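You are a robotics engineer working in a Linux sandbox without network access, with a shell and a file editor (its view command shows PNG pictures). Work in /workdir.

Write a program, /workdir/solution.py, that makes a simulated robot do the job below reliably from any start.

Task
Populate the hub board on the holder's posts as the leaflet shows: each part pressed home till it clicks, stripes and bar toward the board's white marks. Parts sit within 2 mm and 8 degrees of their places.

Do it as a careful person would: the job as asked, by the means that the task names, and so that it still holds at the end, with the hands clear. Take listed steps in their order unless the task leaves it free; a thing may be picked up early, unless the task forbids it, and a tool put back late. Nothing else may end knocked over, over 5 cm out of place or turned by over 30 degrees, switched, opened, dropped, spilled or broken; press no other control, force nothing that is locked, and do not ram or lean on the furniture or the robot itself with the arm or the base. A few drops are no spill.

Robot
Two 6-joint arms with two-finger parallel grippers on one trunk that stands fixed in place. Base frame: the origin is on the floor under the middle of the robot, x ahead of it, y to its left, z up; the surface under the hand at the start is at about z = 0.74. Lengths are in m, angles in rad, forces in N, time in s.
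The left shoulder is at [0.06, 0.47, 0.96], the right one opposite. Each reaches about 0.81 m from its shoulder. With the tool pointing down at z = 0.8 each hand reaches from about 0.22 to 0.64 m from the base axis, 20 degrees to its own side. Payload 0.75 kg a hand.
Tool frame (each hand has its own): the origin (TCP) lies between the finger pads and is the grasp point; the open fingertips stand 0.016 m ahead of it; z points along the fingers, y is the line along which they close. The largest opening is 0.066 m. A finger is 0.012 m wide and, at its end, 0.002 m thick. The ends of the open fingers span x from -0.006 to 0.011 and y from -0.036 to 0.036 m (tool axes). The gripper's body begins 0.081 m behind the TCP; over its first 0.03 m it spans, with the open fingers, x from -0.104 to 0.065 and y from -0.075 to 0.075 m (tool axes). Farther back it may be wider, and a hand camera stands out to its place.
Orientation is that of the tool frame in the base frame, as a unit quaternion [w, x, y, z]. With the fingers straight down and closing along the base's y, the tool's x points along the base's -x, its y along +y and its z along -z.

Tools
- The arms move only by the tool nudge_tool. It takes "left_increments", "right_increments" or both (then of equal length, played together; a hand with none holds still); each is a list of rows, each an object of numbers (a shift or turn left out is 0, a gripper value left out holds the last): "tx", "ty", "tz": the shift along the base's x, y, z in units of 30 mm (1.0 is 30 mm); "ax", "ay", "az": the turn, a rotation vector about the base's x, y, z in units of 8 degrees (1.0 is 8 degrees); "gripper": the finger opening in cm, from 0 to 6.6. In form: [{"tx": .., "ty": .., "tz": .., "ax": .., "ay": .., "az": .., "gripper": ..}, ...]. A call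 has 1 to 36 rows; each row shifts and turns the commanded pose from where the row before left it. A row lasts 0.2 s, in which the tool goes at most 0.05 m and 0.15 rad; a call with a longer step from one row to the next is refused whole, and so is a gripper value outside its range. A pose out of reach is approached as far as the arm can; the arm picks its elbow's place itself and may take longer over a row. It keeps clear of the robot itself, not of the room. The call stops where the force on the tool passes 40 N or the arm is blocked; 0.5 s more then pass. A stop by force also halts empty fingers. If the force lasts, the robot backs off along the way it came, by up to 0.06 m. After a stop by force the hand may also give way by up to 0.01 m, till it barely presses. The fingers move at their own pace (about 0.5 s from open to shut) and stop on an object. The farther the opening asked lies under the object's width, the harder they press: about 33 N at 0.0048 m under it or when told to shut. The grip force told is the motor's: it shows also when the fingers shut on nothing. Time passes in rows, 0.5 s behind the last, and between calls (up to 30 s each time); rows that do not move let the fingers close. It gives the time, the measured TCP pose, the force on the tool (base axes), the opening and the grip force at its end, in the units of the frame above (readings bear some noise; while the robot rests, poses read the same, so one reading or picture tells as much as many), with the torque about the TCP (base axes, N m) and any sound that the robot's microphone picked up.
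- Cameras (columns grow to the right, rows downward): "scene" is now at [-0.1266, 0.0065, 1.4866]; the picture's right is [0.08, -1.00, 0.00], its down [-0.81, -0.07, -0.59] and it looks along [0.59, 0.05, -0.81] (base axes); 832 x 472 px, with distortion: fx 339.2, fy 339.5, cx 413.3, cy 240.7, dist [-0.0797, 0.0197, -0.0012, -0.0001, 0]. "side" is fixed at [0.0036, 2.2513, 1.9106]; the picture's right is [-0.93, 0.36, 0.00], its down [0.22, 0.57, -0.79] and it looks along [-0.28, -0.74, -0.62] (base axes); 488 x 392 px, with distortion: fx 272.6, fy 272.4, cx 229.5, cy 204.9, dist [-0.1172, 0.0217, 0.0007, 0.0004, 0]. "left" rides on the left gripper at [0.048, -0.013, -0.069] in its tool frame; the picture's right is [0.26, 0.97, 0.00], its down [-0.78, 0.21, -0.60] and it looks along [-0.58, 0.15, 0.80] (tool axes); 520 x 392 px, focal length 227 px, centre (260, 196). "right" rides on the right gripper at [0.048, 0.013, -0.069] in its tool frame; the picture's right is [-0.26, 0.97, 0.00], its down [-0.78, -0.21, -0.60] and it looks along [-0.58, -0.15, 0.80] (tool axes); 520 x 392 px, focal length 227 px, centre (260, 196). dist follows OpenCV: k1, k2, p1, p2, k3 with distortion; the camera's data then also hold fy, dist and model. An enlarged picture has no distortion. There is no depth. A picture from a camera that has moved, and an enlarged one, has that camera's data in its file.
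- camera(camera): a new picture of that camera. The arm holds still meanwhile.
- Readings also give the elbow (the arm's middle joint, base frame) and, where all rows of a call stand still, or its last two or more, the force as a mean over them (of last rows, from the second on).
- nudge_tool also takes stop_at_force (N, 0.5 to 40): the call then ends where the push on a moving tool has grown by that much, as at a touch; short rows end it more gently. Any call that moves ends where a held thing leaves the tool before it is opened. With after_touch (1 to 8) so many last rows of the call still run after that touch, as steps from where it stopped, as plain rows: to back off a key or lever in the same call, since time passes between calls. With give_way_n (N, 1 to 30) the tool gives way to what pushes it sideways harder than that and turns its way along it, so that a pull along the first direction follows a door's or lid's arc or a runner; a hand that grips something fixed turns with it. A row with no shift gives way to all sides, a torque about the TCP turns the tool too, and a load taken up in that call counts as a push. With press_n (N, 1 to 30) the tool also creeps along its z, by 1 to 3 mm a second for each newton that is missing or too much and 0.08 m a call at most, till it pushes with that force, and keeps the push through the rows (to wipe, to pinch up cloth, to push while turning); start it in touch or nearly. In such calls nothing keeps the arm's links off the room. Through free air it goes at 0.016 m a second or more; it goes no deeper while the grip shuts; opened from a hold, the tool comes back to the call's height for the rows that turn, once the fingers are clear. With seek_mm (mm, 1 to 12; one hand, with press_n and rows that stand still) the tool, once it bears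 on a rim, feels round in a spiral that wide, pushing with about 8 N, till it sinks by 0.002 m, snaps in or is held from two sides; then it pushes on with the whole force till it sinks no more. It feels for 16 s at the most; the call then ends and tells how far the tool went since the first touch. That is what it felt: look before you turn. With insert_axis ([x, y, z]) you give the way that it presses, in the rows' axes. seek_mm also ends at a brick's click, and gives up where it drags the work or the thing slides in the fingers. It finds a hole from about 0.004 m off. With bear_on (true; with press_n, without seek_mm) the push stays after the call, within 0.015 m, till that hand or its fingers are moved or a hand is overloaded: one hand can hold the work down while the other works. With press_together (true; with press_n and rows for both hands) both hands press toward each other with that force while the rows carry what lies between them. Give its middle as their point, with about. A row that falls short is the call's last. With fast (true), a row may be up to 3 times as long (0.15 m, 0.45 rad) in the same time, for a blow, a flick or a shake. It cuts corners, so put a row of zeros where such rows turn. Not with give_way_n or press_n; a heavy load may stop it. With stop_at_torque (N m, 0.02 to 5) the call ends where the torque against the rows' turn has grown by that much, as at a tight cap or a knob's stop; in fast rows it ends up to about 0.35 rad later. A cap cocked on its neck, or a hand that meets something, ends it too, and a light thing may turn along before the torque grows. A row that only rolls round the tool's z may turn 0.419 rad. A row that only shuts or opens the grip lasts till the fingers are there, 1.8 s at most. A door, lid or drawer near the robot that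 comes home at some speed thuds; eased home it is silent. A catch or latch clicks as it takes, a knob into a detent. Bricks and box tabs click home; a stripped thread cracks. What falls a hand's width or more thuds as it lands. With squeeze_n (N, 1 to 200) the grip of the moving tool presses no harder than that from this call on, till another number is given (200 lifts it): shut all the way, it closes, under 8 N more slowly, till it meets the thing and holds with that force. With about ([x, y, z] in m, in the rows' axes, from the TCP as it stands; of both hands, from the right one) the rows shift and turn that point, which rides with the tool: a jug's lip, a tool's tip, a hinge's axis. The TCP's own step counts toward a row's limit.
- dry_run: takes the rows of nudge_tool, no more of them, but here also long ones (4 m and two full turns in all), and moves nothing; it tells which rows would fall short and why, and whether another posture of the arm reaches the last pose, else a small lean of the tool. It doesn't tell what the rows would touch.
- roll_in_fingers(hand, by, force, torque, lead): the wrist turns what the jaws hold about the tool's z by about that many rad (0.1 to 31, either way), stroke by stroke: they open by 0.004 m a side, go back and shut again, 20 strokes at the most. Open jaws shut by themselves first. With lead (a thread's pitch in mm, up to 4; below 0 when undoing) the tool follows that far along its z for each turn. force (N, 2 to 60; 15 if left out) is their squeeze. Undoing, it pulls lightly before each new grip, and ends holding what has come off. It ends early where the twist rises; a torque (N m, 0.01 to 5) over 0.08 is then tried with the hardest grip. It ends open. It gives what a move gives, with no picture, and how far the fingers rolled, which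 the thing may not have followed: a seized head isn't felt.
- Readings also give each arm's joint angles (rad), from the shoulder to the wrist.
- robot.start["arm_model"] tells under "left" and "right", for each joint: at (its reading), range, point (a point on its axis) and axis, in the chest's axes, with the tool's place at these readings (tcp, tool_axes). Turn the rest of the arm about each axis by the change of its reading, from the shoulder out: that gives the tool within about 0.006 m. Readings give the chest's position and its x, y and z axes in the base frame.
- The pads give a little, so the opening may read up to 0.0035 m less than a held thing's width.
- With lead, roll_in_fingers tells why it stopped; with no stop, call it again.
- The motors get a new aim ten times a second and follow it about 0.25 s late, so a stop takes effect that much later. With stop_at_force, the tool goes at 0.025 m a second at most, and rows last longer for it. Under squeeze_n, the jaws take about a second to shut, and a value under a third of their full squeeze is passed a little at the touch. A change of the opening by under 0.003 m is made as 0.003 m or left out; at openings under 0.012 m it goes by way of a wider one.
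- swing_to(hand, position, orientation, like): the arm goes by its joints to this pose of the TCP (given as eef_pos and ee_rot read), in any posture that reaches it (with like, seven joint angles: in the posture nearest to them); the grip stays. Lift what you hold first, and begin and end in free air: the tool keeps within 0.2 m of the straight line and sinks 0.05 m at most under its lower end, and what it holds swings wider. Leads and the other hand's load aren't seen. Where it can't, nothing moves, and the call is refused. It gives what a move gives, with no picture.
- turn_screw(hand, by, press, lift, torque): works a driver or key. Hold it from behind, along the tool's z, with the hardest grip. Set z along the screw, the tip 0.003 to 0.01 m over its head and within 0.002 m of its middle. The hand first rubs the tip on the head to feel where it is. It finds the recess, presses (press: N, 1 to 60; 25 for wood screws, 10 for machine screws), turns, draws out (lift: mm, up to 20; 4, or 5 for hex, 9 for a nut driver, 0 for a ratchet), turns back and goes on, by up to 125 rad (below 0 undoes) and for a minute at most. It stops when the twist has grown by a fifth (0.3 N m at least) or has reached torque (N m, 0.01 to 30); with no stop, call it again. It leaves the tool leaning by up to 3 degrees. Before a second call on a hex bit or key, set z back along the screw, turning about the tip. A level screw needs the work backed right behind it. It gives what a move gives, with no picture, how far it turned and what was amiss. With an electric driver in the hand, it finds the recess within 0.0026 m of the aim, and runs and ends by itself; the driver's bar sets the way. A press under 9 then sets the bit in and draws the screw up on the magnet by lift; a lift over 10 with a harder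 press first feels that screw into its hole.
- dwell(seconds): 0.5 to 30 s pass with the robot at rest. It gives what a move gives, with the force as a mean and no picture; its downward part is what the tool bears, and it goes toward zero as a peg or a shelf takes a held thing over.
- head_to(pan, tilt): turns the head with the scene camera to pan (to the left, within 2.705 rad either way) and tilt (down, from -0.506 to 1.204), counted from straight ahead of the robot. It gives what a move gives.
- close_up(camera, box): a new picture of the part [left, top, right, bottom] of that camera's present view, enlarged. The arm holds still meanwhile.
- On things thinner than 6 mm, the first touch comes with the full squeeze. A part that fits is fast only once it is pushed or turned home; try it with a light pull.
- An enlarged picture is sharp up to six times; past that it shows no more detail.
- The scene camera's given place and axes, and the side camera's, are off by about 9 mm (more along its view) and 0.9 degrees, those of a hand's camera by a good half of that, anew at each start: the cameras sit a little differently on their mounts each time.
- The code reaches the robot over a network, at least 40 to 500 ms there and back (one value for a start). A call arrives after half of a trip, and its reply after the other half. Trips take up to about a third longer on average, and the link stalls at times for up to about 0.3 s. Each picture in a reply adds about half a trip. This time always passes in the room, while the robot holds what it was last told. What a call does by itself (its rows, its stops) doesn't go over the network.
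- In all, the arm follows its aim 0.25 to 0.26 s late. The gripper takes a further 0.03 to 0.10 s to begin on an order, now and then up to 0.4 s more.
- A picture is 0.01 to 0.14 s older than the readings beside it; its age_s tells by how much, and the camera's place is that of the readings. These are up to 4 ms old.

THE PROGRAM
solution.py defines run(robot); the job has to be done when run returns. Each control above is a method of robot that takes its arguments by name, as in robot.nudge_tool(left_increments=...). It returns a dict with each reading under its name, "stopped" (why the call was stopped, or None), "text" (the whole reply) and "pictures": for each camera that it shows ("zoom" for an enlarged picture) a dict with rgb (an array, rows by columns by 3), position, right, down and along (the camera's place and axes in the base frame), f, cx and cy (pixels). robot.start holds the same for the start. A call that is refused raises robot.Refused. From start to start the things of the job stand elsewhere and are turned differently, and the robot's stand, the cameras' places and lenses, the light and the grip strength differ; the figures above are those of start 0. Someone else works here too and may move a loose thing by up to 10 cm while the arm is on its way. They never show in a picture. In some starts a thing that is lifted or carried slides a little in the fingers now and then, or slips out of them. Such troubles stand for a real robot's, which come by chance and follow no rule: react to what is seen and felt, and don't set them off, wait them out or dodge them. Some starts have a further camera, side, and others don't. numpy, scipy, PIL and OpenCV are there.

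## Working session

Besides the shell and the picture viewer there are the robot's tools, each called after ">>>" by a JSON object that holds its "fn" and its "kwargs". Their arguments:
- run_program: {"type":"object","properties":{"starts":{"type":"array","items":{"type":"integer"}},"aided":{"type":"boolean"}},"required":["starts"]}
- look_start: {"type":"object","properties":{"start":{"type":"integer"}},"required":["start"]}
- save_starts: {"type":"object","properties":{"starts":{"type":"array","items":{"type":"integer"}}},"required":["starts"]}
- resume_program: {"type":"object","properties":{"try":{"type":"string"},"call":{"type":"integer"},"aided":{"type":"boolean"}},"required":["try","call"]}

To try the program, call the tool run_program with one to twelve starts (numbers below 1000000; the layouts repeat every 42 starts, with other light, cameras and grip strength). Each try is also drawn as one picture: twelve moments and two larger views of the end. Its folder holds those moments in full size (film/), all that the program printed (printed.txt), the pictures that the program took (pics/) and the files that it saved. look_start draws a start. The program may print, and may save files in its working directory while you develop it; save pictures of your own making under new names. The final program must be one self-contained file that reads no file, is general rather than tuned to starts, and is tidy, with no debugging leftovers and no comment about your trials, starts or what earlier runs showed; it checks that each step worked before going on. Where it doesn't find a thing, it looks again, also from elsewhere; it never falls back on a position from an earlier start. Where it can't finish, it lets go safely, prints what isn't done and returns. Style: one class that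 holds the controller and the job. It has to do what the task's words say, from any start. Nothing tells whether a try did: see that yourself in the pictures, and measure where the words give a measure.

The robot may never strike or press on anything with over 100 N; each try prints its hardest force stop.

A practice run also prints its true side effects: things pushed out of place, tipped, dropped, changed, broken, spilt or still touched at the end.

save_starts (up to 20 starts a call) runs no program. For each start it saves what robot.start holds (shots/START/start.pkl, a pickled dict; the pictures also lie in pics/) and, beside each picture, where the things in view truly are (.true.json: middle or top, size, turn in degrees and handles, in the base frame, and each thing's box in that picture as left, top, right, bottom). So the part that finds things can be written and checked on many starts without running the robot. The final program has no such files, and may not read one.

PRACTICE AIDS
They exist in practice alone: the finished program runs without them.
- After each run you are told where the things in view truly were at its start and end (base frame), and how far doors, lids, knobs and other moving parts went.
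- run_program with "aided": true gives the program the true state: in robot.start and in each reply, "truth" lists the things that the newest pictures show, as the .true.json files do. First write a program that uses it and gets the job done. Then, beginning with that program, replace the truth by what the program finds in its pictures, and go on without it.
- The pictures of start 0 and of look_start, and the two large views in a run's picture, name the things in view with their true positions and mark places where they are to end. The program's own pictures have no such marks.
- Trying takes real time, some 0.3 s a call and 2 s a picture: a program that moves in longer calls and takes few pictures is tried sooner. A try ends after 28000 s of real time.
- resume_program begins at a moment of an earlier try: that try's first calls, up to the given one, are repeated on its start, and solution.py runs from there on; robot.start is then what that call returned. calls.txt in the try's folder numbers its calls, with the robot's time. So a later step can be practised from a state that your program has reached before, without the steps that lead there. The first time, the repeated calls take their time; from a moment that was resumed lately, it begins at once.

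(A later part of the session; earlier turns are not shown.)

View /workdir/tmp/end0.png

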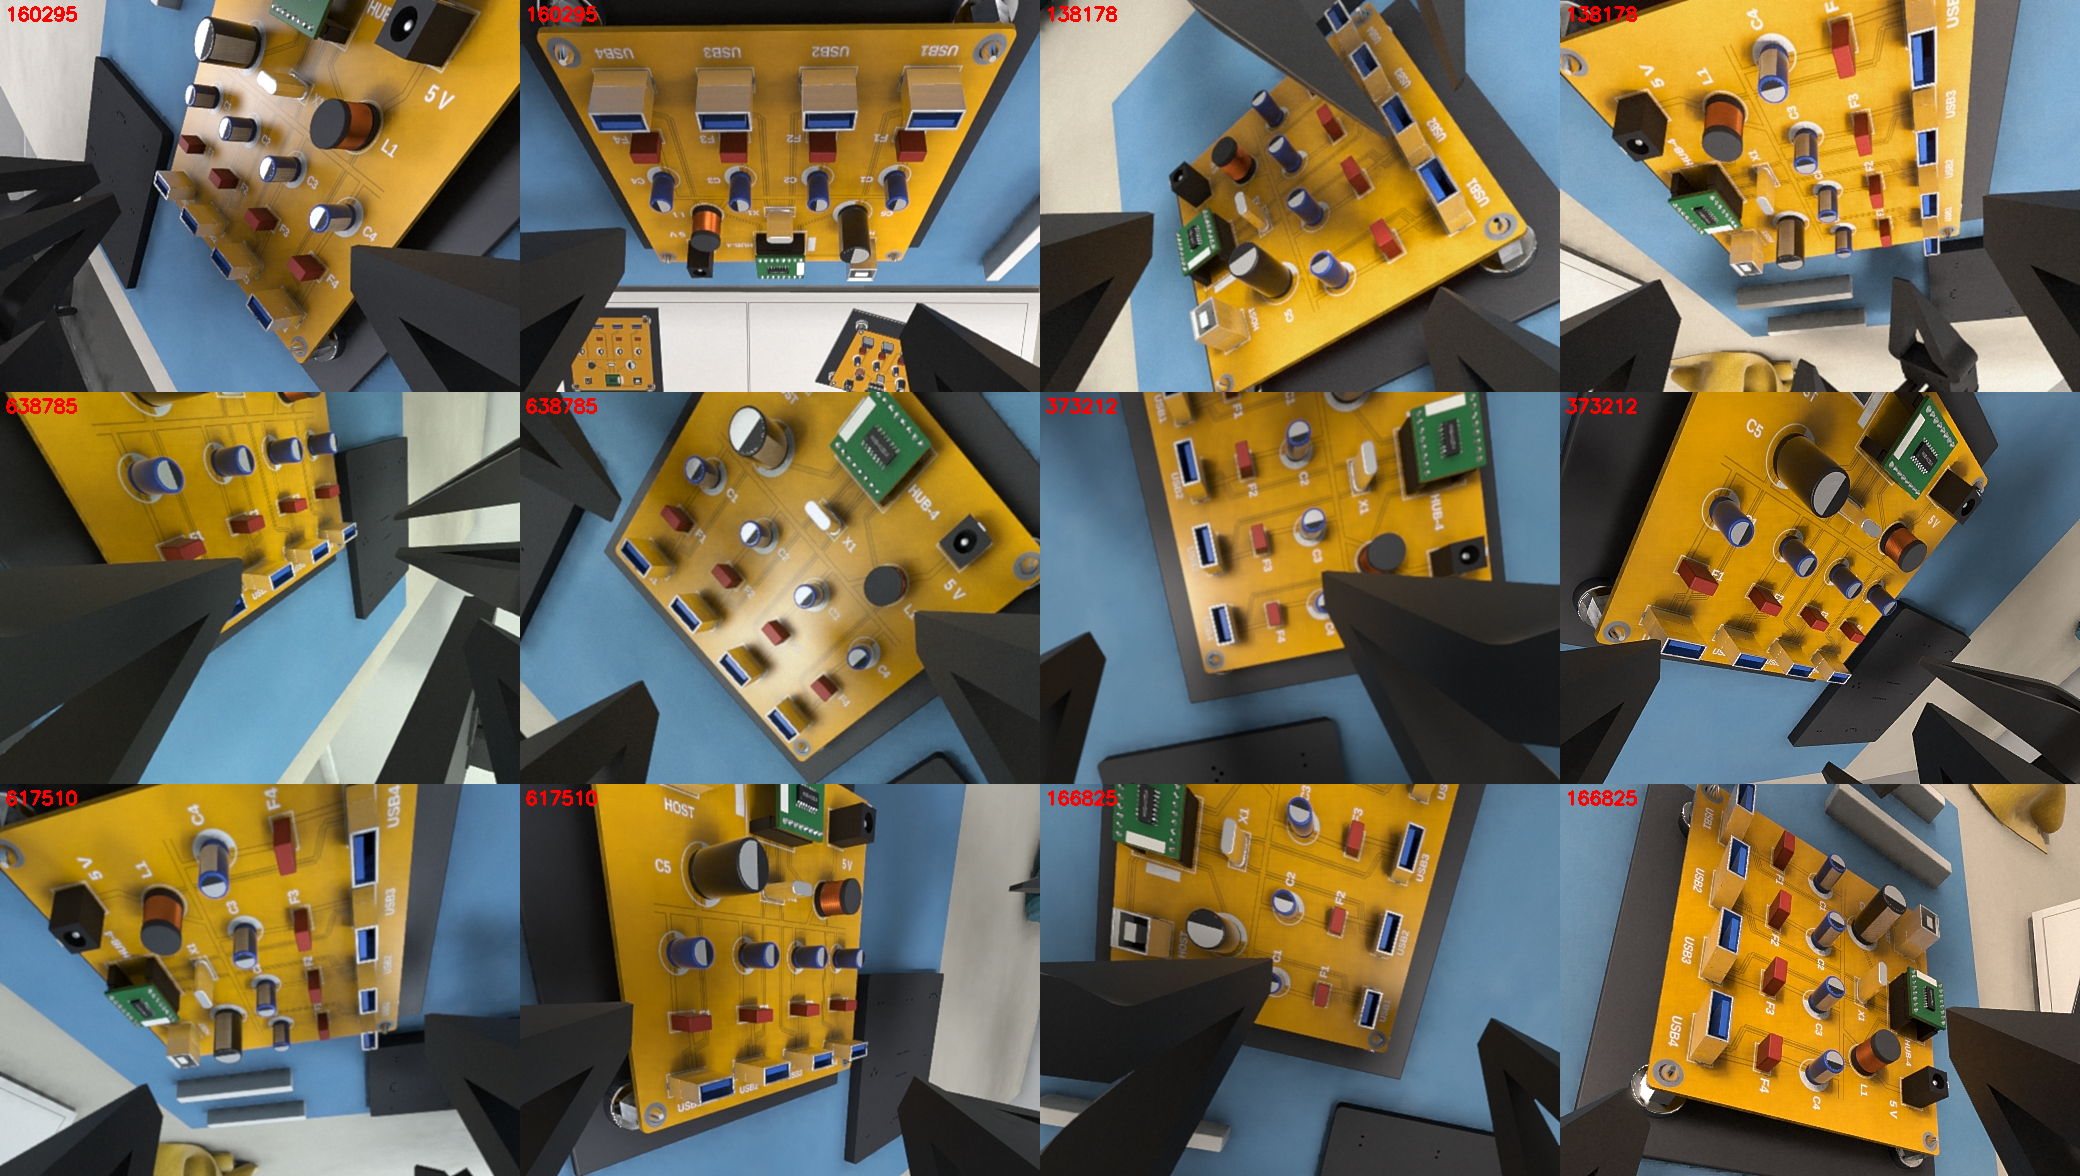

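View /workdir/tmp/end1.png

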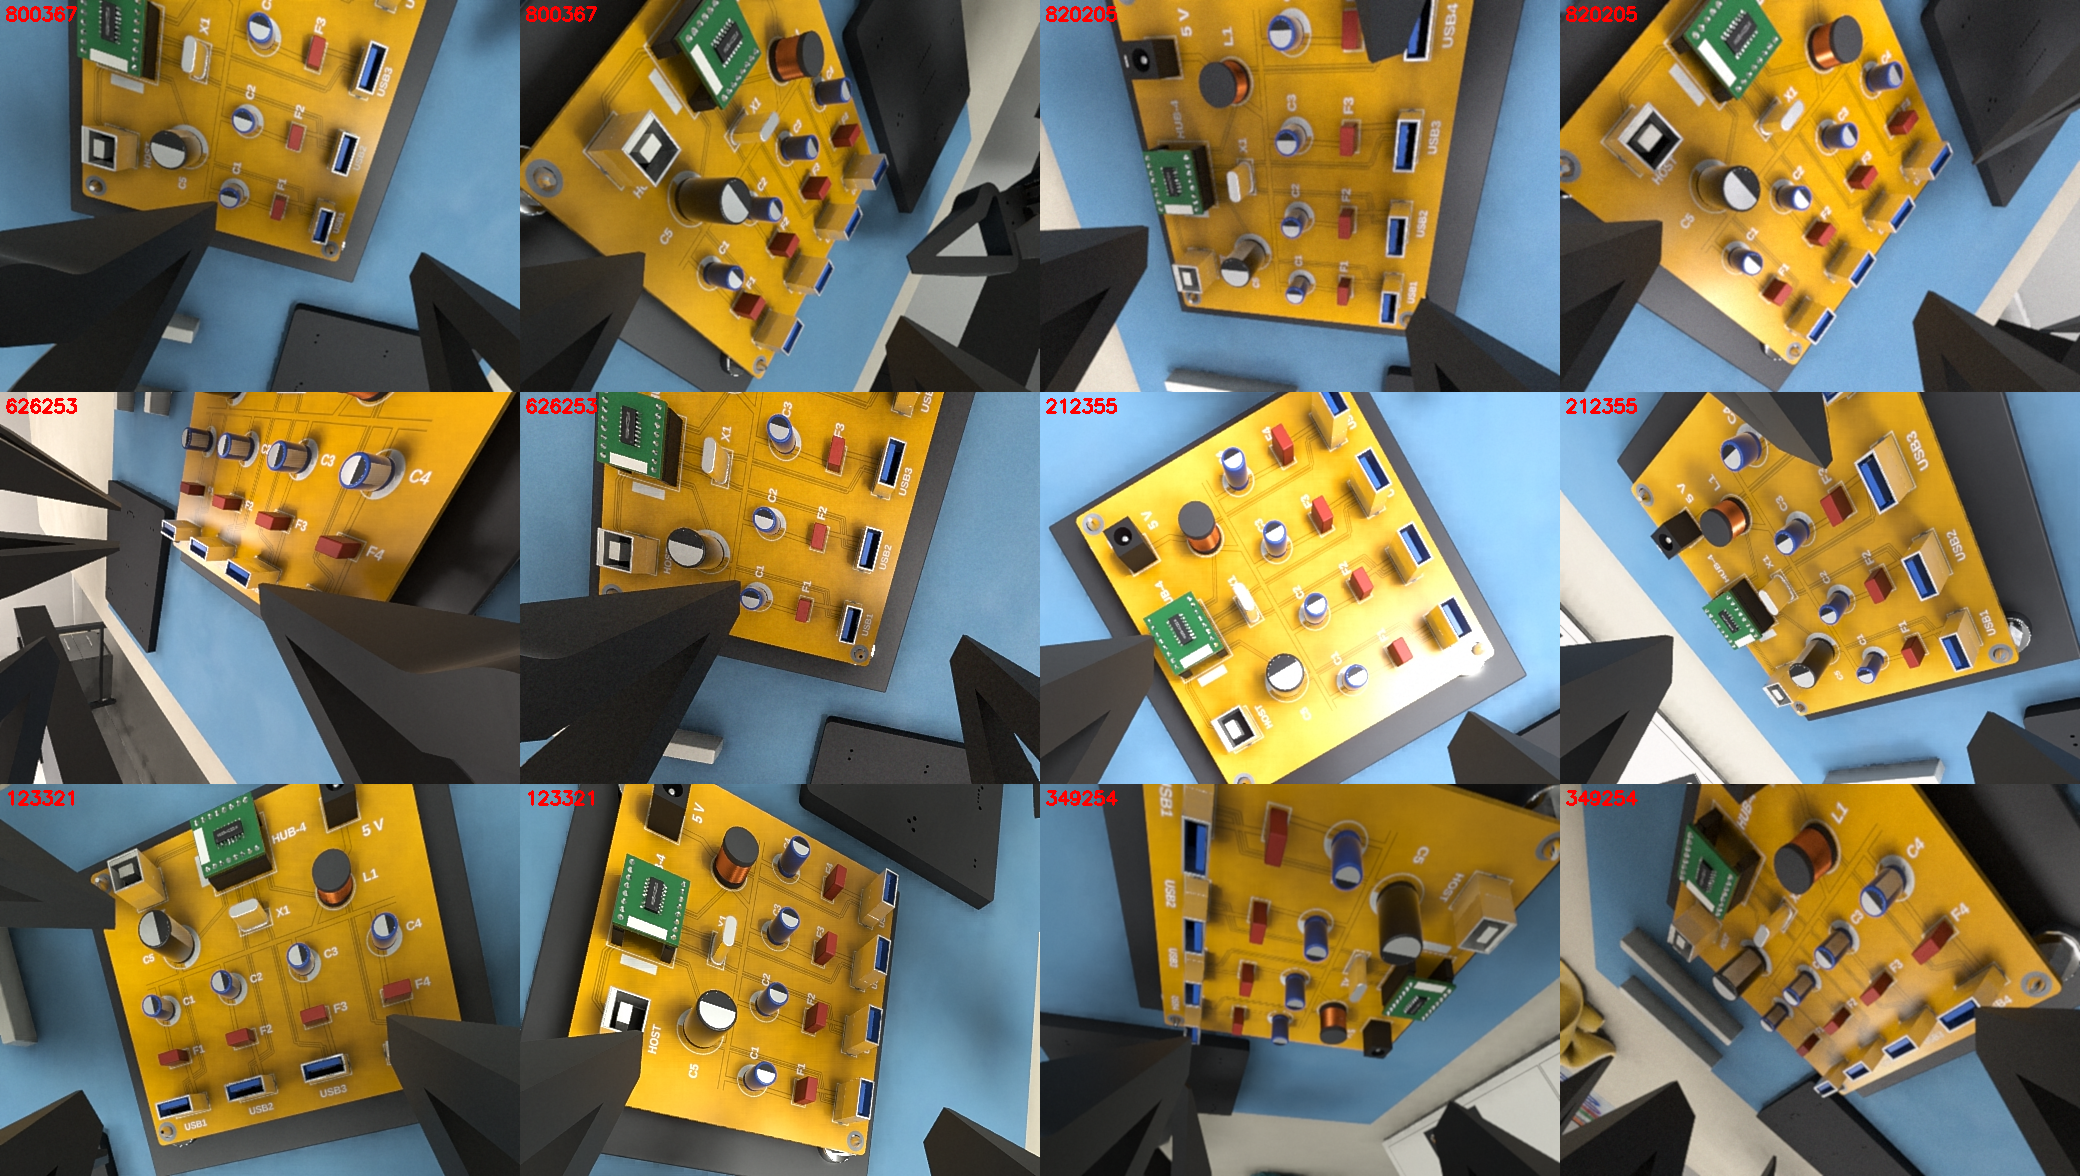

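```bash
cd /workdir; f=$(ls runs/055_start626253/pics/*_zoom.png | sort -t/ -k4 -n | tail -1); echo $f; cp $f tmp/last.png
```

```text
runs/055_start626253/pics/1484_zoom.png
```

View /workdir/tmp/last.png

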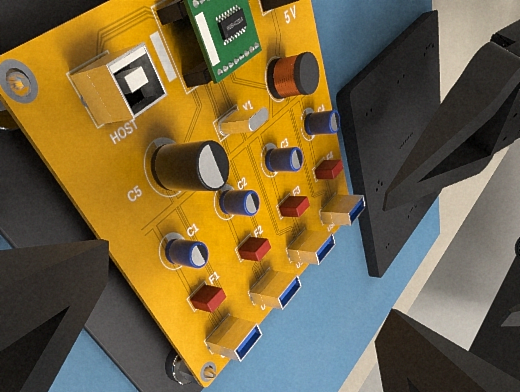

